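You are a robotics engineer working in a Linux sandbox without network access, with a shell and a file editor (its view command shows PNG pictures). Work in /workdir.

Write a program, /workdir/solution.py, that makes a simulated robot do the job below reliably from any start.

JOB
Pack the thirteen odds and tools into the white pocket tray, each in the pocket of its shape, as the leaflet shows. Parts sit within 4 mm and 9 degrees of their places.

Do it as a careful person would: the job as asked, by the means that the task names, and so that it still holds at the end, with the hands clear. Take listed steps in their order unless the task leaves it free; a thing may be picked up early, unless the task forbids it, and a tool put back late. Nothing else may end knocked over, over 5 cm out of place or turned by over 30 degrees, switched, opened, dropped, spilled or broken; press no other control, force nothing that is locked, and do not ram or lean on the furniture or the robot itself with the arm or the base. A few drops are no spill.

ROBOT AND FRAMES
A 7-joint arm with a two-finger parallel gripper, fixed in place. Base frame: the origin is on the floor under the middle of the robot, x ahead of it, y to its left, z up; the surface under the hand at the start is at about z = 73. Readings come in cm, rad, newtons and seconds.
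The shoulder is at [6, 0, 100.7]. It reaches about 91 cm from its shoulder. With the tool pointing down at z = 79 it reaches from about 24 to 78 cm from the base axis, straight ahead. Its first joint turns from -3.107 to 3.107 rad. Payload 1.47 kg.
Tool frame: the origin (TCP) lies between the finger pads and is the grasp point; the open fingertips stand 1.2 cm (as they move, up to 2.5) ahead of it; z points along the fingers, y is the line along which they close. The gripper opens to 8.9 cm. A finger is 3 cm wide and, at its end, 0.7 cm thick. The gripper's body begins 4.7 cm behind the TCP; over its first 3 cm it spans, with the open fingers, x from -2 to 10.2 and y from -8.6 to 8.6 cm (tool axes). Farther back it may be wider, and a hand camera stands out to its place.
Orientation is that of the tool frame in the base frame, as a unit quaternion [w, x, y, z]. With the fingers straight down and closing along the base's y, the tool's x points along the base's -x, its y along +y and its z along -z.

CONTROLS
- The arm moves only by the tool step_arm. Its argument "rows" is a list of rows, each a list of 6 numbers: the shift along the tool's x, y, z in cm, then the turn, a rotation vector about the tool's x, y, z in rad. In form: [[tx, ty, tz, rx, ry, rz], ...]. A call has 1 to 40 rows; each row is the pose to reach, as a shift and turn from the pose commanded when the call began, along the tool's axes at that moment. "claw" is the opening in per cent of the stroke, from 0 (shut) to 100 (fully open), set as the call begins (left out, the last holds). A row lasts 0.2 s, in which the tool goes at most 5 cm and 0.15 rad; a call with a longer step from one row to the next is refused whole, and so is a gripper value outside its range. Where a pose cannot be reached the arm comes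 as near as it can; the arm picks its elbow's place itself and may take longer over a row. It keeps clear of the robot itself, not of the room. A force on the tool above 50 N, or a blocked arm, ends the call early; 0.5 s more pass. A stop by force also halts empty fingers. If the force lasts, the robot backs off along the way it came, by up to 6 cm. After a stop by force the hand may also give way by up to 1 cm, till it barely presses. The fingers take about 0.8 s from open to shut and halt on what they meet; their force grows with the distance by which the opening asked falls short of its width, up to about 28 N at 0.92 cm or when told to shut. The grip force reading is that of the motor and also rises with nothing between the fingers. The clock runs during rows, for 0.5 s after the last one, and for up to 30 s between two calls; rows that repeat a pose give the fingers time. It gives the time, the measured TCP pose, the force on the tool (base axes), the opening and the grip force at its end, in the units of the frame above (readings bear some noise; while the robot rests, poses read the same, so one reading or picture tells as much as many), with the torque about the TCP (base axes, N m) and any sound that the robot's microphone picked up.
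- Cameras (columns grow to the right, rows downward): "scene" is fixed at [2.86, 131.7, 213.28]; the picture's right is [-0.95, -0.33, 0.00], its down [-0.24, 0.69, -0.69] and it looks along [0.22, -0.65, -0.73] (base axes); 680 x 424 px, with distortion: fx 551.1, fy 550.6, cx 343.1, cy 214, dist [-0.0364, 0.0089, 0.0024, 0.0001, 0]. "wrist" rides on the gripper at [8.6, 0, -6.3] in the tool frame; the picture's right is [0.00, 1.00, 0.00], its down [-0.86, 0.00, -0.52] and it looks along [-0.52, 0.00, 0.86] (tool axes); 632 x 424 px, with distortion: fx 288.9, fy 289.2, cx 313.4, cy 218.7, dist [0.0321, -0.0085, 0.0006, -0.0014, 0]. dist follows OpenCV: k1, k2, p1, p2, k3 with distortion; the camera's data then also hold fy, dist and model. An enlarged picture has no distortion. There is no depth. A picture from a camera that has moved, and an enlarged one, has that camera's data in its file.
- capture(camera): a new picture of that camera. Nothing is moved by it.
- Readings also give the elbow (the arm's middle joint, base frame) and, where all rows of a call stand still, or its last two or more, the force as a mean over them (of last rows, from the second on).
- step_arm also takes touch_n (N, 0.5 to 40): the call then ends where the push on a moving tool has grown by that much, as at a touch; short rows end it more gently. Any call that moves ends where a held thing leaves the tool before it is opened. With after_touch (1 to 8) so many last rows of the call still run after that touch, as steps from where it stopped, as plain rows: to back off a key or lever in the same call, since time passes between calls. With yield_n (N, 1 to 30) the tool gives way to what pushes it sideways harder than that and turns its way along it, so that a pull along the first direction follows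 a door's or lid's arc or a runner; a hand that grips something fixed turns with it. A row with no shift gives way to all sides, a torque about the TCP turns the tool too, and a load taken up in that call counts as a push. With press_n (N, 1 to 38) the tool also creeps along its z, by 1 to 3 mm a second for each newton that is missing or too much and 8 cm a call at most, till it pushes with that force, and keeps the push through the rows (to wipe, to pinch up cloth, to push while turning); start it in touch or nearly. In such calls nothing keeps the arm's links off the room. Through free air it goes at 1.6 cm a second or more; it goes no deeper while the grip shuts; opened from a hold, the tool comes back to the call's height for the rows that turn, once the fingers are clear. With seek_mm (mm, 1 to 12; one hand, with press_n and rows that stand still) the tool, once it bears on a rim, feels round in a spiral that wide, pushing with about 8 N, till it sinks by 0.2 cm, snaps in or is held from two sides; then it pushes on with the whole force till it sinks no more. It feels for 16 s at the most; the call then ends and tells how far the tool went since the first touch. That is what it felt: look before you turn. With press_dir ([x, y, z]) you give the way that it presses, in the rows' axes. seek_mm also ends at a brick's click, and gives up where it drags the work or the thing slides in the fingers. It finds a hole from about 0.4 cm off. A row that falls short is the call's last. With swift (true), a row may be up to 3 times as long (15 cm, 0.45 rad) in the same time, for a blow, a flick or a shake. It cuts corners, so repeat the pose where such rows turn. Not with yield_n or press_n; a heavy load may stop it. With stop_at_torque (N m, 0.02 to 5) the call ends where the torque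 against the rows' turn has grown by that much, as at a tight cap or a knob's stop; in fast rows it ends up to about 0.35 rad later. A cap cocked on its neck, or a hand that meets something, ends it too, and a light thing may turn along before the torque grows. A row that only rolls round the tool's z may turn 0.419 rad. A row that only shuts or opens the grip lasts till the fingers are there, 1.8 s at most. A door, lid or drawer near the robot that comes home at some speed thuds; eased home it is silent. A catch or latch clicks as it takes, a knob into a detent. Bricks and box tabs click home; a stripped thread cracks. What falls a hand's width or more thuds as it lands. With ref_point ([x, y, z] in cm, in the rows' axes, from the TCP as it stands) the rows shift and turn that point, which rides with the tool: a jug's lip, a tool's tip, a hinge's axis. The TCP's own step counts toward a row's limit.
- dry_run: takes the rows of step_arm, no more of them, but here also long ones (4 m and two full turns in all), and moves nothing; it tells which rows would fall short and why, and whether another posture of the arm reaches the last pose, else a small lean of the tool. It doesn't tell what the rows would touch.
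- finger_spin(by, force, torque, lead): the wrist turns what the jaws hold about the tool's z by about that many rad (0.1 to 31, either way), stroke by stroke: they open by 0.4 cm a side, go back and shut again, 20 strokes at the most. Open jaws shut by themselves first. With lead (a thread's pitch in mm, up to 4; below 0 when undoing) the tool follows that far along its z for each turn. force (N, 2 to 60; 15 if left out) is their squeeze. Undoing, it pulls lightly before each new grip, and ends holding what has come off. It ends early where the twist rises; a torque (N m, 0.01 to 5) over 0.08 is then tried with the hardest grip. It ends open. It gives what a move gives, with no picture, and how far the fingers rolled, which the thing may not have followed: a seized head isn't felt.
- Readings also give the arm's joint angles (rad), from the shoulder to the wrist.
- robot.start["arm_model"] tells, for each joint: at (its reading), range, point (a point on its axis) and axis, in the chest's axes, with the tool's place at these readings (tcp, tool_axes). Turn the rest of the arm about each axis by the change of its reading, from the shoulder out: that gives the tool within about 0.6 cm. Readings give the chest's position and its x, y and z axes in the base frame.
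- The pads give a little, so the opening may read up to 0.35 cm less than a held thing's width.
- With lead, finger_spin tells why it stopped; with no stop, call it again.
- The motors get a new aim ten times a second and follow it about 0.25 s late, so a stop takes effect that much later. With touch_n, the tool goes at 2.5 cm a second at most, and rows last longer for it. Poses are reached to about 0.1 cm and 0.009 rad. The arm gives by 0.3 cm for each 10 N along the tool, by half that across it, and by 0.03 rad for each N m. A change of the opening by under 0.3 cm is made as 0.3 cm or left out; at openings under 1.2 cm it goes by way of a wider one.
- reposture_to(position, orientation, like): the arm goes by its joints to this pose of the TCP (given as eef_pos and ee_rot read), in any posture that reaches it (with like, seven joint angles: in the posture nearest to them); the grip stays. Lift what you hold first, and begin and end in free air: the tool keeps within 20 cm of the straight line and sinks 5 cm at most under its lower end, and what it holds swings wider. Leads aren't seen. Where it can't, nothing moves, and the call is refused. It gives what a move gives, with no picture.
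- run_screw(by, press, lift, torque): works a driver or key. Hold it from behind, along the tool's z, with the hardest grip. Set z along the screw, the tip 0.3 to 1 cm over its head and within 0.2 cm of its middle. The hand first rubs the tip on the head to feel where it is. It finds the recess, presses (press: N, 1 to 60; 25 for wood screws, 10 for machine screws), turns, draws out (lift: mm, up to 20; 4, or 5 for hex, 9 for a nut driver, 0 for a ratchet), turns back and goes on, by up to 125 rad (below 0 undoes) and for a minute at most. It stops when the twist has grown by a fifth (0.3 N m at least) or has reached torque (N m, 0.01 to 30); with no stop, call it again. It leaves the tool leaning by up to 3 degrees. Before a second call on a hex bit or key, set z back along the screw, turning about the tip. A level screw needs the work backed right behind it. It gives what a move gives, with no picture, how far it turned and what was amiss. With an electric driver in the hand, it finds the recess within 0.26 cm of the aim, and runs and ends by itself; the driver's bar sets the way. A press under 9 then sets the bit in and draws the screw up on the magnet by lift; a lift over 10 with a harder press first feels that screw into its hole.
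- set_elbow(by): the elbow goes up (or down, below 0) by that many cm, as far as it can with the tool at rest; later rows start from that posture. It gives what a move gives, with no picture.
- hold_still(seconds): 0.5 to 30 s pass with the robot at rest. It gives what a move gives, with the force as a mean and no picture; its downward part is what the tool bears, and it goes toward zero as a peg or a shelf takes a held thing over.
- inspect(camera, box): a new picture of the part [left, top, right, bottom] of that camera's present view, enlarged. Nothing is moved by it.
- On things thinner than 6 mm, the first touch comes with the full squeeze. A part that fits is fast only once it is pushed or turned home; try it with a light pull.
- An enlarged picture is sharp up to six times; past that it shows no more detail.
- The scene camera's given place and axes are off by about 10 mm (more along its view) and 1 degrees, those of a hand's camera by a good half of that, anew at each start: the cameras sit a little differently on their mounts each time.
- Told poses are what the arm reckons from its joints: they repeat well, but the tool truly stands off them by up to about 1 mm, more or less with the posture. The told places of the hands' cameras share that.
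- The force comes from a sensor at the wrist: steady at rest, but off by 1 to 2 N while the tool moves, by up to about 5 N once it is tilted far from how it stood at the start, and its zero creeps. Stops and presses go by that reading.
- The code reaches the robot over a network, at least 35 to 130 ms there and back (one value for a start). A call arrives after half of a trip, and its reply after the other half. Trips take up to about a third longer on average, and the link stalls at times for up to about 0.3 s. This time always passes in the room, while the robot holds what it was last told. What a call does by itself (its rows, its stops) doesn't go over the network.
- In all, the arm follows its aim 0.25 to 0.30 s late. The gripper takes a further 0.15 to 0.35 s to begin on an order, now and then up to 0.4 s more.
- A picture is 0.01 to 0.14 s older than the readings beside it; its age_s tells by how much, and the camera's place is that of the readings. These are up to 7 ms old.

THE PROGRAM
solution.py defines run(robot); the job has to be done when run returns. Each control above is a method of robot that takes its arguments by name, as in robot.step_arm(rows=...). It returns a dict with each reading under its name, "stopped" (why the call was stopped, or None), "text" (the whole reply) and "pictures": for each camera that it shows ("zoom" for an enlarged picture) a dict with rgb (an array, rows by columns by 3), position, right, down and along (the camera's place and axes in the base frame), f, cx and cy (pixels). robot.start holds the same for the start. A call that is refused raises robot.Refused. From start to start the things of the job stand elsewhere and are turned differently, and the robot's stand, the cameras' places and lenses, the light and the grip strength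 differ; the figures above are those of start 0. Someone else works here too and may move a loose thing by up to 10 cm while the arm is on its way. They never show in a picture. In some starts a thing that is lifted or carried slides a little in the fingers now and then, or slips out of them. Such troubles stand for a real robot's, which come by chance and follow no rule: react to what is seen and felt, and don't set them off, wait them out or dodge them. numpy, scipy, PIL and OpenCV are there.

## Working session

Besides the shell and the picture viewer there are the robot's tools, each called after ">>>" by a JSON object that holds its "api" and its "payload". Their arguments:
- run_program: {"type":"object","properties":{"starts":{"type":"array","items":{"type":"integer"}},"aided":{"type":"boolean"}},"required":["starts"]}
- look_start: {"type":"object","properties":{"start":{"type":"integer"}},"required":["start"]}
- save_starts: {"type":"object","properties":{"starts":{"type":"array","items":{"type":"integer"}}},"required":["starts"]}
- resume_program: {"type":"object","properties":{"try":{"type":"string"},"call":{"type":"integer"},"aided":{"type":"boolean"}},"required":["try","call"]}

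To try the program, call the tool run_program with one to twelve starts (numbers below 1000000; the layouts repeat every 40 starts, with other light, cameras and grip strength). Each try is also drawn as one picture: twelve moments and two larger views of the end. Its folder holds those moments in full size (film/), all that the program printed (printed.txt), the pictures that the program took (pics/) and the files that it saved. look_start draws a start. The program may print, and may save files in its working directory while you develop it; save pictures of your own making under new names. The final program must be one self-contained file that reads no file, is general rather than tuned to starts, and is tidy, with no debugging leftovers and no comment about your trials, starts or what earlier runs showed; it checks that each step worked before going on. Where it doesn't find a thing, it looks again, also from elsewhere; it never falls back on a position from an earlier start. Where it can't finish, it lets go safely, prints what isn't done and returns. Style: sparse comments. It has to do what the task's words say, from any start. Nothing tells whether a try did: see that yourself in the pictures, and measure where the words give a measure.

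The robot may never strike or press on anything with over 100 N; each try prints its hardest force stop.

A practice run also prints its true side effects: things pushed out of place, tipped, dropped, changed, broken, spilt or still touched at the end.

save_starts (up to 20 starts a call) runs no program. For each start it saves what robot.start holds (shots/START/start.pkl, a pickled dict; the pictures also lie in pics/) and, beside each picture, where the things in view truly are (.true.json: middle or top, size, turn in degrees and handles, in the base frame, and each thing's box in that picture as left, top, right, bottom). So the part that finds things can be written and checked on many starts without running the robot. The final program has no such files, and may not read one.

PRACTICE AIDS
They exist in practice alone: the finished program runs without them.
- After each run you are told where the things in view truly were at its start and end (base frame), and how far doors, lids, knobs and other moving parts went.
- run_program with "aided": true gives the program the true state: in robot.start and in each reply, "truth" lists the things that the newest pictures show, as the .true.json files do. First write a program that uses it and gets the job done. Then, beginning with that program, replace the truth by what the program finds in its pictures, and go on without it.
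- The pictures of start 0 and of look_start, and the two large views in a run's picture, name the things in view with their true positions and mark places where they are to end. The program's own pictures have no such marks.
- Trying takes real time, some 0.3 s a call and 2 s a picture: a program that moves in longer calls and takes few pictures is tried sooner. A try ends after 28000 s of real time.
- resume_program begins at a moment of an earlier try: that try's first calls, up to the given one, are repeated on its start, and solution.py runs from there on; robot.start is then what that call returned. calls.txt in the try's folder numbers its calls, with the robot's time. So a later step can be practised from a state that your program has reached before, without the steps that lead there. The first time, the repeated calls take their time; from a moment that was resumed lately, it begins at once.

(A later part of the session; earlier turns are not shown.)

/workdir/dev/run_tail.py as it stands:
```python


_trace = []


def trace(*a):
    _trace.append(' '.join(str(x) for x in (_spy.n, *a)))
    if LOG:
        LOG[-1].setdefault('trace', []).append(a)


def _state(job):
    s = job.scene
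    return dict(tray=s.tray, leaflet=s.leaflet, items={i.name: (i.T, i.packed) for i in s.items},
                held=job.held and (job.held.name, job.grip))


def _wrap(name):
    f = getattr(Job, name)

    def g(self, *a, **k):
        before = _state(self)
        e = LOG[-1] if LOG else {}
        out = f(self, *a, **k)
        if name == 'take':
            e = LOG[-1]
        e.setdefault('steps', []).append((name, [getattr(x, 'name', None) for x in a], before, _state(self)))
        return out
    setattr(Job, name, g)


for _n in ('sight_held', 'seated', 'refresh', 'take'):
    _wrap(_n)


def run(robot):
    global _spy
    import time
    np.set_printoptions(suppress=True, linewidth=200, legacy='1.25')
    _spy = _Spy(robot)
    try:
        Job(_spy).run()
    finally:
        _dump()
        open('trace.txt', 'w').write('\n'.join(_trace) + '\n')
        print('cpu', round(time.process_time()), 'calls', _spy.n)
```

```bash
cd /workdir && wc -l src/*.py && cat build.sh && cat src/a_geom.py src/b_colours.py
```

```text
  174 src/a_geom.py
   49 src/b_colours.py
   51 src/b_models.py
   93 src/b_parts.py
  178 src/c_vision.py
   99 src/c_wtable.py
  130 src/c_zfind.py
  157 src/d_arm.py
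  264 src/e_plan.py
  513 src/f_job.py
 1708 total
#!/bin/sh
cd /workdir && cat src/*.py > dev/lib.py
[ "$1" = sol ] && cp dev/lib.py solution.py
[ "$1" = dev ] && cat dev/lib.py dev/log_tail.py dev/run_tail.py > solution.py
exit 0
"""Packs thirteen odds and tools into the pocket tray, in the leaflet's order. Lengths are in cm."""
import functools
import itertools

import cv2
import numpy as np
from scipy.ndimage import gaussian_filter, maximum_filter
from scipy.optimize import least_squares
from scipy.spatial import ConvexHull
from scipy.spatial.transform import Rotation

PI = np.pi
UP = np.array([0.0, 0.0, 1.0])
SHOULDER = np.array([6.0, 0.0, 100.7])


# ---------------------------------------------------------------- geometry

def pose(shift=(0, 0, 0), turn=(0, 0, 0)):
    T = np.eye(4)
    T[:3, :3] = Rotation.from_rotvec(np.array(turn, float)).as_matrix()
    T[:3, 3] = shift
    return T


def frame(x, y, z, origin):
    T = np.eye(4)
    u, _, v = np.linalg.svd(np.column_stack([x, y, z]))
    T[:3, :3] = u @ v
    T[:3, 3] = origin
    return T


def inv(T):
    out = np.eye(4)
    out[:3, :3] = T[:3, :3].T
    out[:3, 3] = -T[:3, :3].T @ T[:3, 3]
    return out


def apply(T, points):
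    return np.asarray(points) @ T[:3, :3].T + T[:3, 3]


def shifted(T, by):
    out = T.copy()
    out[:3, 3] += by
    return out


def upright(T, z):
    return pose((*T[:2, 3], z), (0, 0, heading(T[:3, 0])))


def turn_of(T):
    return Rotation.from_matrix(T[:3, :3]).as_rotvec()


def angle_between(A, B):
    return np.arccos(np.clip(((A[:3, :3] * B[:3, :3]).sum() - 1) / 2, -1, 1))


def unit(v):
    return v / np.maximum(np.linalg.norm(v, axis=-1, keepdims=True), 1e-12)


def wrap(angle, period=2 * PI):
    return (angle + period / 2) % period - period / 2


def heading(v):
    return np.arctan2(v[1], v[0])


def box(x0, x1, y0, y1, z0, z1, bevel=0.0):
    """Corner points of a box, its edges rounded by bevel."""
    signs = np.array(list(itertools.product((-1, 1), repeat=3)))
    low, high = np.array([x0, y0, z0]), np.array([x1, y1, z1])
    inner = (low + high) / 2 + signs * ((high - low) / 2 - bevel)
    if not bevel:
        return inner
    fan = unit(np.array(list(itertools.product((0.0, 1.0), repeat=3))[1:]))
    return (inner[:, None] + bevel * signs[:, None] * fan).reshape(-1, 3)


def lathe(profile, at=(0, 0), sides=32):
    """Points of an upright turned shape; profile lists (height, radius)."""
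    a = np.arange(sides) * 2 * PI / sides
    grow = 1 + (PI / sides) ** 2 / 3
    return np.vstack([np.column_stack([at[0] + r * grow * np.cos(a), at[1] + r * grow * np.sin(a), np.full(sides, h)])
                      for h, r in profile])


def rod(profile, height, sides=24):
    """The same, lying along x at this height."""
    return lathe(profile, (0, height), sides)[:, [2, 0, 1]]


class Shape:
    """A union of convex solids, each given as (colour, points)."""

    def __init__(self, solids):
        self.colours = np.array([COLOURS.index(c) for c, _ in solids])
        self.points = np.vstack([p for _, p in solids])
        planes, edges, triangles, self.first = [], [], [], []
        n_points = n_planes = 0
        for k, (_, points) in enumerate(solids):
            hull = ConvexHull(points)
            own, face = np.unique(np.round(hull.equations, 5) + 0.0, axis=0, return_inverse=True)
            face = face.ravel() + n_planes
            for t, (corners, beside) in enumerate(zip(hull.simplices + n_points, hull.neighbors)):
                triangles.append([*corners, face[t], k])
                edges += [[corners[(j + 1) % 3], corners[(j + 2) % 3], face[t], face[o], k]
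                          for j, o in enumerate(beside) if face[t] < face[o]]
            planes.append(own)
            self.first.append(n_planes)
            n_points += len(points)
            n_planes += len(own)
        self.planes, self.edges, self.triangles = np.vstack(planes), np.array(edges), np.array(triangles)
        self.sharp = (self.planes[self.edges[:, 2], :3] * self.planes[self.edges[:, 3], :3]).sum(1) < 0.85
        self.low, self.high = self.points.min(0), self.points.max(0)
        self.middle = (self.low + self.high) / 2
        self.radius = np.linalg.norm(self.points - self.middle, axis=1).max()

    def distance(self, points):
        """A lower bound of each point's distance to the shape, below 0 inside."""
        height = points @ self.planes[:, :3].T + self.planes[:, 3]
        return np.maximum.reduceat(height, self.first, axis=1).min(1)

    def cast(self, origin, rays, grow=0.0):
        """Where each ray first meets the shape, in ray lengths (inf if nowhere), and which solid."""
        height = (self.planes[:, :3] @ origin + self.planes[:, 3] - grow).astype(np.float32)
        rate = (rays @ self.planes[:, :3].T).astype(np.float32)
        rate[rate == 0] = 1e-9
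        t = -height / rate
        enter = np.maximum.reduceat(np.where(rate < 0, t, 0), self.first, axis=1)
        leave = np.minimum.reduceat(np.where(rate > 0, t, np.inf), self.first, axis=1)
        enter[enter >= leave] = np.inf
        return enter.min(1), enter.argmin(1)

    def skin(self, count):
        """Evenly spread surface points, with their normals and solids."""
        a, b, c = (self.points[self.triangles[:, i]] for i in range(3))
        area = np.cumsum(np.linalg.norm(np.cross(b - a, c - a), axis=1))
        i = np.arange(count) + 0.5
        t = np.searchsorted(area, i / count * area[-1])
        u, v = np.sqrt(i * 0.7548776662 % 1)[:, None], (i * 0.5698402910 % 1)[:, None]
        points = a[t] * (1 - u) + u * (b[t] * (1 - v) + c[t] * v)
        normals = self.planes[self.triangles[t, 3], :3]
        free = self.distance(points + 0.004 * normals) > 0
        return points[free], normals[free], self.triangles[t[free], 4]

    def outline(self, eye, focal, count):
        """Visible points where the colour changes: place, direction across, colours behind and ahead."""
        facing = self.planes[:, :3] @ eye + self.planes[:, 3] > 0
        one, two = facing[self.edges[:, 2]], facing[self.edges[:, 3]]
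        edges = self.edges[(one != two) | (one & self.sharp)]
        a, b = self.points[edges[:, 0]], self.points[edges[:, 1]]
        length = np.linalg.norm(unit(b - eye) - unit(a - eye), axis=1) * focal + 1e-9
        end = np.cumsum(length)
        count = int(np.clip(end[-1] / 1.5, 8, count))
        s = (np.arange(count) + 0.5) / count * end[-1]
        k = np.searchsorted(end, s)
        along = (end[k] - s) / length[k]
        points = b[k] + (a[k] - b[k]) * along[:, None]
        rays = points - eye
        across = unit(np.cross(rays, b[k] - a[k]))
        aside = across * np.maximum(1.2 * np.linalg.norm(rays, axis=1, keepdims=True) / focal, 0.04)
        seen = self.cast(eye, rays, -0.004)[0] > 1
        t, solid = self.cast(eye, np.vstack([rays - aside, rays + aside]))
        solid = np.where(np.isfinite(t), solid, -1).reshape(2, -1)
        colour = np.append(self.colours, -1)[solid]
        keep = seen & (colour[0] != colour[1]) & (solid == edges[k, 4]).any(0)
        return points[keep], across[keep], colour[:, keep]


# ---------------------------------------------------------------- colours

# How each material looks on faces that point sideways, and on those that point up.
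SWATCHES = {
    "green": ("0e120e 0d1a0f 163a1c 2b4b2f 256230", "286b35 3c8b4a 4fa25d 63af6d 7bc27f"),
    "steel": ("414b41 404b4a 6d5a52 676d6a", "596156 8a8984 8b9098 d2d3d2"),
    "black": ("090a08 0d110e 0e1110 211f1c 222a23", "1c1d1d 232a24 33312f 425776 727473"),
    "red": ("5c1117 4f2a27 652325 a9242f", "dc2f40 df3947 d84851"),
    "white": ("3f463e 4b4d40 6c6f62 8e9595 a1a294", "e9e5d3 ece9e0 e8edee"),
    "blue": ("12254b 202f40 1b3d84 2a426f", "22438a 2c59b6 4168bc 556fb7"),
    "brick": ("3b1f1a 3e2523 472a23 52423c", "743e34 7c4a45 8e5347 a48379"),
    "orange": ("4b260d 55351e 6c3612 aa5b21", "c76c2a cf8049 dfa579"),
    "yellow": ("695a28 7e681a ae9432 c5a321", "d9b128 e9c73a f5d353"),
    "iron": ("1f201d 212727 262a24 383832", "424647 4c4946 525444 6a603a 7b7873"),
    "wine": ("3e1516 3a1b18 3b2721 53181d 423930", "752329 64312d 803a3e b58280"),
    "gold": ("532a14 573e1c 623627 5c4d24", "896f36 907f55 c2a65d f3f59e ededcb"),
    "teal": ("0d2422 0d2e2f 163c39 233b34", "143e3b 195456 356056 256a65 5e7564"),
    "copper": ("482912 433120 404233 895731", "7b4120 77583e bf7342 dc9f6d"),
    "navy": ("0e131e 141c2f 1a242e 222c2f 303e37", "202a4b 2c3351 404d51 474d63 7b7f86"),
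    "can": ("3a463d 43514c 495747 525a52 73746f", "706f69 878d93 929290 dddfdd"),
}
COLOURS = list(SWATCHES)
CELLS = (14, 30, 30)


def colour_place(rgb):
    """Brightness and two hues, on scales where one unit is about as telling everywhere."""
    log = np.log(rgb + np.float32(15))
    bright = np.log(rgb.mean(-1) + np.float32(10)) * 4 - 9
    return [bright] + [np.arcsinh((log[..., k] - log[..., 1]) / 0.15) * 4 + 15 for k in (0, 2)]


def colour_cell(rgb):
    return np.ravel_multi_index([v.astype(np.int32) for v in colour_place(rgb)], CELLS, mode="clip")


def blur_cells(share, width=(0.7, 0.7, 0.7)):
    return gaussian_filter(share.reshape(CELLS), width, mode="constant").ravel()


def likelihood(swatches):
    rgb = np.array([list(bytes.fromhex(word)) for word in swatches.split()], np.float32)
    share = np.bincount(colour_cell(rgb), minlength=np.prod(CELLS)) / len(rgb)
    return 0.8 * blur_cells(share, (1.2, 1.1, 1.1)) + 0.2 * blur_cells(share, (2.0, 2.2, 2.2))


PALETTE = np.array([[likelihood(swatches) for swatches in pair] for pair in SWATCHES.values()])
```

```bash
cd /workdir && cat src/b_models.py src/b_parts.py
```

```text
# ---------------------------------------------------------------- the tray and the leaflet

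TRAY_TOP = 2.2


def rectangle(x, y, length, width):
    return np.array([(-1, -1), (1, -1), (1, 1), (-1, 1)]) * (length / 2, width / 2) + (x, y)


def circle(x, y, diameter):
    return lathe([(0, diameter / 2)], (x, y), 40)[:, :2]


def stepped(y, x0, x1, x2, first, second):
    side = np.array([(x0, -first), (x1, -first), (x1, -second), (x2, -second)]) * (1, 0.5)
    return np.vstack([side, side[::-1] * (1, -1)]) + (0, y)


class Tray:
    """The edges of the tray's top face; its frame lies on the table, x along the rows."""

    middle = np.array([0, 0, TRAY_TOP])
    rings = [rectangle(0, 0, 30, 21)[::-1],
             stepped(-8.2, -13.625, -5.375, 1.625, 2.65, 1.05), rectangle(9.5, -8.2, 5.85, 2.65),
             rectangle(-7.5, -4, 12.25, 2.25), stepped(-4, 0.375, 6.475, 13.625, 1.85, 2.85),
             circle(-10.8, 1.2, 5.45), circle(-3.5, 1.2, 4.25), rectangle(4, 1.2, 5.05, 3.85),
             rectangle(11.2, 1.2, 4.25, 3.25), rectangle(-11, 7.4, 4.45, 2.45), rectangle(-5.2, 7.4, 1.95, 2.85),
             circle(0, 7.4, 2.75), circle(5.2, 7.4, 2.75), circle(11.2, 7.4, 3.45)]

    def __init__(self):
        points, across = [], []
        for k, ring in enumerate(self.rings):
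            for a, b in zip(ring, np.roll(ring, -1, 0)):
                length = np.linalg.norm(b - a)
                count = 1 if len(ring) > 8 else int(length / (0.4 if k else 0.9))
                for t in (np.arange(count) + 1) / (count + 1):
                    points.append([*(a + t * (b - a)), TRAY_TOP])
                    across.append([(b - a)[1] / length, (a - b)[0] / length, 0])
        self.points, self.across = np.array(points), np.array(across)

    def outline(self, *_):
        return self.points, self.across, None


TRAY = Tray()
TRAY_BULK = Shape([("white", box(-15.4, 15.4, -10.9, 10.9, 0, TRAY_TOP))])

# The leaflet and its stand; the frame lies in the middle of the sheet's foot, x toward its back.
LEAFLET = Shape([("white", np.array([(x, y, z) for x, z in ((0, 0), (13.4, 26.5), (19.3, 0)) for y in (-21, 21)]))])


# ---------------------------------------------------------------- the parts

def block(length, width, z0, z1, bevel=0.0):
    return box(-length / 2, length / 2, -width / 2, width / 2, z0, z1, bevel)


def drum(radius, z0, z1, chamfer=0.0, at=(0, 0), sides=32):
    top = [(z1 - chamfer, radius), (z1, radius - chamfer)] if chamfer else [(z1, radius)]
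    return lathe([(z0, radius)] + top, at, sides)


def ring(radius, z, count, at=(0, 0), turn=0.0):
    a = np.arange(count) * 2 * PI / count + turn
    return np.column_stack([at[0] + radius * np.cos(a), at[1] + radius * np.sin(a), np.full(count, z)])


class Part(Shape):
    """Its frame lies in the middle of its underside, x along its length.

    kind: "rod" lies along x, "drum" stands along z, "block" has flat sides. body: the box that the fingers may take.
    marks: pairs of points that differ in colour, which tell how it is turned; they repeat so many times a turn.
    """

    def __init__(self, kind, solids, body, depth, marks=None, repeats=0):
        super().__init__(solids)
        self.kind, self.depth, self.marks, self.repeats = kind, depth, marks, repeats
        self.body = np.array(body, float).reshape(3, 2)
        self.turns = {"drum": 0, "block": 2}[kind] if self.radius < 5 else 1
        points, normals, solid = self.skin(900)
        colour = self.colours[solid]
        share = np.sqrt(np.bincount(colour).astype(float) + 1e-9)
        keep = np.arange(len(points)) * 0.618034 % 1 < 260 / (share.sum() * share[colour])
        self.surface = points[keep], normals[keep], colour[keep]

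    def resting(self, turn, place):
        """Its pose when turned so and set down on this place."""
        T = pose(turn=turn)
        return shifted(T, place - np.r_[apply(T, self.middle)[:2], apply(T, self.points)[:, 2].min()])

    def tumbles(self):
        """The ways that it can lie after a fall, as turns."""
        sides = ((PI / 2, 0, 0), (-PI / 2, 0, 0), (0, PI / 2, 0), (0, -PI / 2, 0), (PI, 0, 0))
        return {0: sides[::4], 1: sides[:2] * (self.kind == "block"), 2: sides}[self.turns]


SCREWDRIVER = Part("rod", [("green", rod([(-7.5, 0.9), (-7.17, 1.2), (-0.3, 1.2), (0.5, 0.7)], 1.2)),
                           ("steel", rod([(0.5, 0.24), (6.5, 0.24), (7.45, 0.08)], 1.2, 12))],
                   (-6.0, -0.4, -1.2, 1.2, 0, 2.4), 1.3)
BRUSH = Part("block", [("red", box(-6.35, 0.2, -0.8, 0.8, 0.3, 1.5, 0.3)),
                       ("red", box(-0.25, 1.1, -1.24, 1.24, 0.18, 1.62, 0.25)),
                       ("steel", box(0.83, 3.42, -1.28, 1.28, 0.14, 1.66, 0.05)),
                       ("black", box(3.42, 6.4, -1.2, 1.2, 0.17, 1.63))],
             (-0.2, 3.0, -1.3, 1.3, 0.1, 1.7), 0.8)
MARKER = Part("rod", [("white", rod([(-6.0, 0.76), (-5.82, 0.94), (2.25, 0.94)], 0.95)),
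                      ("blue", rod([(-5.57, 0.955), (-4.58, 0.955)], 0.95)),
                      ("blue", rod([(2.25, 0.98), (5.9, 0.98), (6.03, 0.86)], 0.95))],
              (-2.5, 2.5, -0.95, 0.95, 0, 1.9), 0.9)
FUSE_HOLDER = Part("block", [("white", block(5.6, 2.4, 0, 2.38, 0.12)), ("brick", block(3.2, 1.2, 2.3, 2.4))],
                   (-2.8, 2.8, -1.2, 1.2, 0, 2.4), 1.2)
TIMER = Part("drum", [("orange", drum(2.6, 0, 2.4, 0.25)), ("white", drum(2.2, 2.3, 2.42)),
                      ("black", drum(0.78, 2.42, 3.1, 0.08, sides=24))],
             (-2.6, 2.6, -2.6, 2.6, 0, 2.3), 1.1,
             marks=(ring(1.8, 2.42, 12), ring(1.8, 2.42, 12, turn=PI / 12)), repeats=12)
BUZZER = Part("drum", [("black", drum(2.0, 0, 2.0, 0.1)), ("steel", drum(1.66, 2.0, 2.1))],
              (-2, 2, -2, 2, 0, 1.9), 1.0)
CHARGER = Part("block", [("white", block(4.8, 3.6, 0, 2.8, 0.3)), ("black", block(1.3, 0.6, 2.7, 2.81))],
               (-2.4, 2.4, -1.8, 1.8, 0.2, 2.6), 1.2,
               marks=(box(-0.3, 0.3, 0.1, 0.15, 2.81, 2.81), box(-1.3, 1.3, -0.5, 0.5, 2.8, 2.8)), repeats=1)
TRANSFORMER = Part("block", [("iron", block(3.97, 2.97, 0, 3.02)), ("yellow", block(2.6, 3.0, 2.5, 3.5, 0.4))],
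                   (-2, 2, -1.5, 1.5, 0, 3.0), 1.3)
BOTTLE = Part("block", [("wine", block(4.2, 2.2, 0, 5.0, 0.25)), ("gold", drum(0.8, 5.0, 6.8, 0.08, sides=24))],
              (-2.1, 2.1, -1.1, 1.1, 0.2, 4.8), 1.6)
BATTERY = Part("block", [("teal", block(2.58, 1.68, 0, 3.5, 0.12)),
                         ("copper", np.vstack([block(2.6, 1.7, 3.25, 4.55, 0.12), block(2.56, 1.66, 3.25, 3.3)])),
                         ("steel", drum(0.35, 4.55, 4.82, at=(0.64, 0), sides=12)),
                         ("steel", drum(0.28, 4.55, 4.82, at=(-0.64, 0), sides=12))],
               (-1.3, 1.3, -0.85, 0.85, 0.1, 4.4), 1.6,
               marks=(ring(0.3, 4.8, 12, (0.64, 0)), ring(0.55, 4.55, 12, (0.64, 0))), repeats=1)
CAPACITOR = Part("drum", [("navy", drum(1.25, 0, 4.18, 0.13)), ("steel", drum(0.93, 4.1, 4.2))],
                 (-1.25, 1.25, -1.25, 1.25, 0, 4.0), 1.6,
                 marks=(box(-0.5, 0.5, 0, 0, 4.3, 4.5), box(-0.5, 0.5, -0.2, 0.2, 4.3, 4.5)), repeats=2)
MOTOR = Part("drum", [("black", drum(1.6, 0, 0.76)), ("can", drum(1.6, 0.76, 3.8, 0.14)),
                      ("can", drum(0.15, 3.8, 4.7, sides=8)), ("gold", drum(0.44, 4.7, 5.28, 0.05, sides=12))],
             (-1.6, 1.6, -1.6, 1.6, 0, 3.6), 1.6)

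# The leaflet's steps: name, part, and its pocket's x, y and turn on the tray.
STEPS = [("screwdriver", SCREWDRIVER, -6, -8.2, 0), ("brush", BRUSH, 7, -4, 0), ("marker", MARKER, -7.5, -4, 0),
         ("fuse holder", FUSE_HOLDER, 9.5, -8.2, 0), ("timer", TIMER, -10.8, 1.2, 0), ("buzzer", BUZZER, -3.5, 1.2, 0),
         ("charger", CHARGER, 4, 1.2, 0), ("transformer", TRANSFORMER, 11.2, 1.2, 0), ("bottle", BOTTLE, -11, 7.4, 0),
         ("battery", BATTERY, -5.2, 7.4, PI / 2), ("first capacitor", CAPACITOR, 0, 7.4, 0),
         ("second capacitor", CAPACITOR, 5.2, 7.4, 0), ("motor", MOTOR, 11.2, 7.4, 0)]
```

```bash
cd /workdir && cat src/c_vision.py src/c_zfind.py
```

```text
# ---------------------------------------------------------------- pictures

class View:
    """One picture and its camera. fix is the camera's true pose in the frame that the robot reports."""

    def __init__(self, picture, fix=None):
        self.rgb = np.ascontiguousarray(picture["rgb"][..., :3])
        self.smooth = cv2.GaussianBlur(self.rgb.astype(np.float32), (0, 0), 0.7)
        self.size = np.array(self.rgb.shape[1::-1])
        self.f = float(picture["f"])
        self.focal = np.array([self.f, picture.get("fy", self.f)])
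        self.centre = np.array([picture["cx"], picture["cy"]])
        self.dist = np.array(picture.get("dist", np.zeros(5)), float)
        self.told = frame(picture["right"], picture["down"], picture["along"], picture["position"])
        self.pose = self.told if fix is None else self.told @ fix
        self.blind = np.zeros(self.rgb.shape[:2], np.uint8)
        self.known = np.zeros_like(self.blind)
        self.odds_cache = {}

    @property
    def eye(self):
        return self.pose[:3, 3]

    def project(self, points):
        local = (np.asarray(points) - self.eye) @ self.pose[:3, :3]
        depth = np.maximum(local[..., 2], 0.5)
        x, y = np.clip(local[..., 0] / depth, -9, 9), np.clip(local[..., 1] / depth, -9, 9)
        if self.dist.any():
            k1, k2, p1, p2, k3 = self.dist
            r = np.minimum(x * x + y * y, 2.5)
            gain = 1 + r * (k1 + r * (k2 + r * k3))
            x, y = (x * gain + 2 * p1 * x * y + p2 * (r + 2 * x * x), y * gain + p1 * (r + 2 * y * y) + 2 * p2 * x * y)
        return np.stack([x, y], -1) * self.focal + self.centre

    def on_level(self, pixels, z):
        """Where these pixels' rays meet the level z."""
        flat = (np.array(pixels, float).reshape(-1, 1, 2) - self.centre) / self.focal
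        flat = cv2.undistortPoints(flat, np.eye(3), self.dist).reshape(-1, 2)
        rays = np.column_stack([flat, np.ones(len(flat))]) @ self.pose[:3, :3].T
        return self.eye + rays * ((z - self.eye[2]) / np.minimum(rays[:, 2], -0.05))[:, None]

    def pick(self, image, uv):
        col = np.clip(uv[..., 0] + 0.5, 0, self.size[0] - 1).astype(int)
        row = np.clip(uv[..., 1] + 0.5, 0, self.size[1] - 1).astype(int)
        return image[row, col]

    def sees(self, uv):
        return ((uv > 2) & (uv < self.size - 3)).all(-1) & (self.pick(self.blind, uv) == 0)

    def sample(self, uv, image=None):
        uv = uv.astype(np.float32)
        return cv2.remap(self.smooth if image is None else image, uv[..., 0], uv[..., 1], cv2.INTER_LINEAR,
                         borderMode=cv2.BORDER_REPLICATE)

    def cover(self, mask, points):
        hull = cv2.convexHull(np.clip(self.project(points), -3000, 3000).astype(np.int32))
        cv2.fillConvexPoly(mask, hull, 1)

    def odds(self, colour, lit=0.5):
        """Per pixel, the log odds that it shows this material rather than just anything in the picture."""
        if not self.odds_cache:
            cells = colour_cell(self.smooth)
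            common = np.bincount(cells[(self.blind | self.known) == 0], minlength=np.prod(CELLS)).astype(np.float32)
            common = blur_cells(common / max(common.sum(), 1))
            self.odds_cache.update(cells=cells, common=common + 0.05 / len(common))
        if (colour, lit) not in self.odds_cache:
            share = np.clip(lit, 0.04, 0.96)
            table = np.log(np.array([1 - share, share]) @ PALETTE[colour] / self.odds_cache["common"] + 1e-9)
            self.odds_cache[colour, lit] = np.clip(table, -3, 3).astype(np.float32)[self.odds_cache["cells"]]
        return self.odds_cache[colour, lit]


def hidden(eye, points, things, grow=0.1):
    """Which points lie behind one of these (shape, pose) pairs."""
    out = np.zeros(len(points), bool)
    rays = points - eye
    for shape, T in things:
        to_middle = apply(T, shape.middle) - eye
        near = np.linalg.norm(np.cross(unit(rays), to_middle), axis=1) < shape.radius + grow
        if near.any():
            out[near] |= shape.cast(apply(inv(T), eye), rays[near] @ T[:3, :3], grow)[0] < 1
    return out


def find_edges(view, uv, normal, reach, colours=None):
    """Looks along each normal for an edge: between the given colours, or else from dark to bright."""
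    s = np.arange(-np.ceil(reach) - 2, np.ceil(reach) + 2.1, 0.5)
    line = uv[:, None] + s[:, None] * normal[:, None]
    rgb = view.sample(line)
    step = rgb[:, 4:] - rgb[:, :-4]
    level = (rgb[:, 4:] + rgb[:, :-4]).mean(2) / 2
    size = np.maximum(step.min(2), 0) * 1.7 if colours is None else np.linalg.norm(step, axis=2)
    strength = size / np.sqrt(level + 30) * 11
    worth = np.log(np.minimum(strength, 70) + 1e-3) - 0.5 * (s[2:-2] / (0.7 * reach)) ** 2
    fits = np.zeros_like(size)
    if colours is None:
        bright = rgb.min(2)
        fits = -6 * np.maximum(0, 0.9 - bright[:, 4:] / (bright[:, len(s) // 2:].max(1, keepdims=True) + 1))
    else:
        for own, sign in ((0, -1), (1, 1)):
            for colour in set(colours[own]) - {-1}:
                rows = colours[own] == colour
                inner, outer = (view.pick(view.odds(colour), line[rows, 2:-2] + k * sign * normal[rows, None])
                                for k in (2.0, -2.5))
                fits[rows] += 0.35 * np.minimum(inner, 1) + 0.25 * np.clip(inner - outer, -2, 3)
    worth += fits
    worth[:, 1:-1][(size[:, 1:-1] < size[:, 2:]) | (size[:, 1:-1] < size[:, :-2])] = -99
    k = worth[:, 1:-1].argmax(1) + 1
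    i = np.arange(len(k))
    a, b, c = size[i, k - 1], size[i, k], size[i, k + 1]
    offset = s[k + 2] + 0.25 * np.clip((a - c) / np.minimum(a - 2 * b + c, -1e-6), -1, 1)
    found = uv + offset[:, None] * normal
    weight = np.clip((strength[i, k] - 7) / 18, 0, 1) * np.clip(1 + fits[i, k], 0, 1) * (worth[i, k] > -50)
    return found, weight * view.sees(found)


class Fit:
    """A pose, the share of its visible outline that the pictures bear out, and how many points of it show."""

    def __init__(self, T, support=0.0, seen=0):
        self.T, self.support, self.seen = T, support, seen
        self.rating = self.visible = 0.0


def match_outline(view, model, T, reach, things):
    """The model's visible outline points, each with its normal in the picture, the edge found there and its trust."""
    local, across, colours = model.outline(apply(inv(T), view.eye), view.f, 420)
    points = apply(T, local)
    uv = view.project(points)
    keep = view.sees(uv)
    keep[keep] = ~hidden(view.eye, points[keep], things)
    if keep.sum() < 8:
        return None
    points, uv, across = points[keep], uv[keep], across[keep] @ T[:3, :3].T
    normal = unit(view.project(points + 0.02 * across) - uv)
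    if colours is None:
        along = unit(view.project(points + 0.02 * np.cross(across, T[:3, 2])) - uv)
        normal = unit(normal - along * (normal * along).sum(1, keepdims=True))
    return local[keep], normal, *find_edges(view, uv, normal, reach, None if colours is None else colours[:, keep])


def fit_pose(views, model, prior, spread, reach, things=(), axes=np.eye(3)):
    """Moves a model onto the edges in these pictures. spread: expected shifts and turns along axes, about prior."""
    pivot = apply(prior, model.middle)
    base = frame(*axes.T, pivot)
    firm = np.diag(1 / np.array(spread, float) ** 2)
    scales = np.array([view.f / np.linalg.norm(pivot - view.eye) for view in views])
    finest = np.maximum(1.6, 0.035 * scales)
    widest = np.maximum(reach * scales, finest)
    count = 2 + int(np.log(widest / finest).max() / 0.4)
    x = np.zeros(6)

    def placed(x):
        return base @ pose(x[:3], x[3:]) @ inv(base) @ prior

    def misses(x):
        return np.concatenate([((views[k].project(apply(placed(x), local)) - found) * normal).sum(1)
                               for k, (local, normal, found, _) in matches.items()])

    for reaches in [*np.geomspace(widest, finest, count), finest]:
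        matches = {k: match for k, view in enumerate(views)
                   if (match := match_outline(view, model, placed(x), reaches[k], things))}
        if not matches:
            return Fit(placed(x))
        source = np.concatenate([np.full(len(match[0]), k) for k, match in matches.items()])
        trust = np.concatenate([match[3] for match in matches.values()])
        miss = misses(x)
        slope = np.column_stack([(misses(x + d) - miss) / 1e-4 for d in np.eye(6) * 1e-4])
        noise = (np.maximum(0.5, 0.02 * scales[source]) * np.maximum(1, np.sqrt(np.bincount(source) / 60))[source])
        step = np.zeros(6)
        for _ in range(4):
            weight = trust / (1 + ((miss + slope @ step) / (0.35 * reaches[source])) ** 2) ** 2 / noise ** 2
            step = -np.linalg.solve(slope.T @ (slope * weight[:, None]) + firm, slope.T @ (weight * miss) + firm @ x)
        x = x + step
    close = np.exp(-0.5 * (misses(x) / (0.55 * finest[source])) ** 2)
    return Fit(placed(x), float((np.minimum(1, 2 * trust) * close).mean()), len(source))


# ---------------------------------------------------------------- finding parts

PER_CM = 3.0
LYING = (1, 1, 0.06, 0.01, 0.01, 0.3)
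ASKEW = (0.6, 0.6, 0.6, 0.25, 0.25, 0.25)
GRIPPED = (0.3, 0.3, 0.2, 0.06, 0.06, 0.05)
UPRIGHT = ((0, 0, 0),)


@functools.lru_cache(None)
def top_layers(part, tumble):
    """The part from above: for each material its colour, its height and a fine mask."""
    T = part.resting(tumble, np.zeros(3))
    half = int((part.radius + 1.2) * PER_CM)
    steps = np.arange(-3 * half - 1, 3 * half + 2) / (3 * PER_CM)
    spots = np.dstack([*np.meshgrid(steps, steps), np.zeros((len(steps),) * 2)]).reshape(-1, 3)
    t, solid = part.cast(apply(inv(T), 200 * UP), (spots - 200 * UP) @ T[:3, :3])
    colour = np.where(np.isfinite(t), part.colours[solid], -1)
    return [(c, np.median(200 * (1 - t[colour == c])), np.float32(colour == c).reshape(len(steps), -1))
            for c in set(colour) - {-1} if (colour == c).sum() > 20]


@functools.lru_cache(None)
def top_patterns(part, tumble, yaw):
    layers = top_layers(part, tumble)
    total = sum(mask.sum() ** 0.3 for _, _, mask in layers)
    patterns = []
    for _, _, mask in layers:
        size = len(mask)
        turned = cv2.warpAffine(mask, cv2.getRotationMatrix2D((size // 2,) * 2, -np.degrees(yaw), 1), (size, size))
        small = cv2.resize(turned, (size // 3,) * 2, interpolation=cv2.INTER_AREA)
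        around = np.maximum(cv2.GaussianBlur(small, (0, 0), 0.6 * PER_CM) - small, 0)
        patterns.append((small / small.sum() - 0.5 * around / around.sum()) * mask.sum() ** 0.3 / total)
    return patterns


def sightings(view, part, level, tumble, centre, radius, mask, count):
    """Poses where the picture, seen from above, is most like the part's top."""
    low, high = centre[:2] - radius - part.radius - 1, centre[:2] + radius + part.radius + 1
    x, y = np.meshgrid(*(np.arange(a, b, 1 / PER_CM) for a, b in zip(low, high)))
    maps = []
    for colour, height, _ in top_layers(part, tumble):
        uv = view.project(np.dstack([x, y, np.full_like(x, level + height)]))
        maps.append(view.sample(uv, view.odds(colour, 1)) * (view.sees(uv) & (view.pick(mask, uv) == 0)))
    turns = 1 if any(tumble) else part.turns
    yaws = np.arange(0, 2 * PI / turns - 0.01, PI / (20 if part.radius > 5 else 12)) if turns else [0.0]
    scores = np.array([sum(cv2.filter2D(odds, -1, pattern) for odds, pattern in zip(maps, top_patterns(part, tumble, yaw)))
                       for yaw in yaws])
    best = scores.max(0) * (np.hypot(x - centre[0], y - centre[1]) < radius)
    peaks = np.argwhere((best == maximum_filter(best, 7)) & (best > 0.3))
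    peaks = sorted(map(tuple, peaks), key=lambda p: -best[p])[:count]
    return [pose((x[p], y[p], level), (0, 0, yaws[scores[:, p[0], p[1]].argmax()])) @ part.resting(tumble, np.zeros(3))
            for p in peaks]


def colour_votes(view, part, T, shifts, mask):
    """For each shift in the picture and each point of the part's near side: the odds of its colour there."""
    points, normals, colour = part.surface
    facing = (unit(apply(inv(T), view.eye) - points) * normals).sum(1)
    keep = facing > 0.15
    kinds = 2 * colour[keep] + (normals[keep] @ T[2, :3] > 0.55)
    uv = view.project(apply(T, points[keep])) + shifts[:, None]
    seen = view.sees(uv) & (view.pick(mask, uv) == 0)
    votes = np.zeros(seen.shape, np.float32)
    for kind in set(kinds):
        votes[:, kinds == kind] = view.pick(view.odds(kind // 2, kind % 2), uv[:, kinds == kind])
    return votes * seen, seen, facing[keep], colour[keep]


def slide(view, part, T, mask):
    """Shifts a pose a little to where its colours agree best."""
    middle = apply(T, part.middle)
    shifts = (np.argwhere(np.ones((5, 5))) - 2) * 0.22 * view.f / np.linalg.norm(middle - view.eye)
    votes, _, facing, _ = colour_votes(view, part, T, shifts, mask)
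    score = votes @ facing / facing.sum() - 0.02 * np.abs(np.argwhere(np.ones((5, 5))) - 2).sum(1)
    moved = view.on_level([view.project(middle) + shifts[score.argmax()]], middle[2])[0]
    return score.max(), shifted(T, moved - middle)


def judge(view, part, fit, mask):
    """Rates a fit by its outline and its colours, from 0 to 1."""
    votes, seen, facing, colour = colour_votes(view, part, fit.T, np.zeros((1, 2)), mask)
    weight = facing * seen[0]
    agree = np.clip(votes[0] / 2 + 0.75, 0, 1)
    each = [(agree @ (weight * (colour == c)) + 1) / (weight[colour == c].sum() + 2) for c in set(colour)]
    fit.visible = weight.sum() / facing.sum()
    fit.rating = fit.support * np.sqrt(agree @ weight / max(weight.sum(), 1) * min(each))
    return fit


def settle(part, T):
    """The same pose, with a rod rolled so that its z points up."""
    if part.kind != "rod":
        return T
    side = unit(np.cross(UP, T[:3, 0]))
    level = frame(T[:3, 0], side, np.cross(T[:3, 0], side), apply(T, part.middle))
    return level @ pose(-part.middle)


def read_marks(view, part, T):
    """Turns the pose about the part's axis to where its marks stand out most."""
    if part.turns:
        yaws = [0, PI]
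    else:
        yaws = np.linspace(-PI, PI, 30, endpoint=False) / part.repeats
    poses = [T @ pose(turn=(0, 0, yaw)) for yaw in yaws]
    contrast = [np.linalg.norm(np.subtract(*(view.sample(view.project(apply(P, points))[None]) for points in part.marks)),
                               axis=2).mean() for P in poses]
    trace('marks', np.round(np.sort(contrast)[[0, len(poses) // 2 - 1, -1]], 1))
    return poses[np.argmax(contrast)]


def masked(view, things):
    mask = np.zeros_like(view.blind)
    for shape, T in things:
        view.cover(mask, apply(T, shape.points))
    return mask


def search(view, part, level, centre, radius, things, tumbles=UPRIGHT, spread=LYING):
    """Fits of the part lying on this level within radius of centre, best first."""
    mask = masked(view, things)
    guesses = [slide(view, part, T, mask) for tumble in tumbles
               for T in sightings(view, part, level, tumble, centre, radius, mask, 8)]
    guesses.sort(key=lambda guess: -guess[0])
    fits = [judge(view, part, fit_pose([view], part, T, spread, 0.4, things), mask)
            for score, T in guesses[:3 + len(tumbles)] if score > -0.3]
    return sorted((fit for fit in fits if fit.visible > 0.55), key=lambda fit: -fit.rating)
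```

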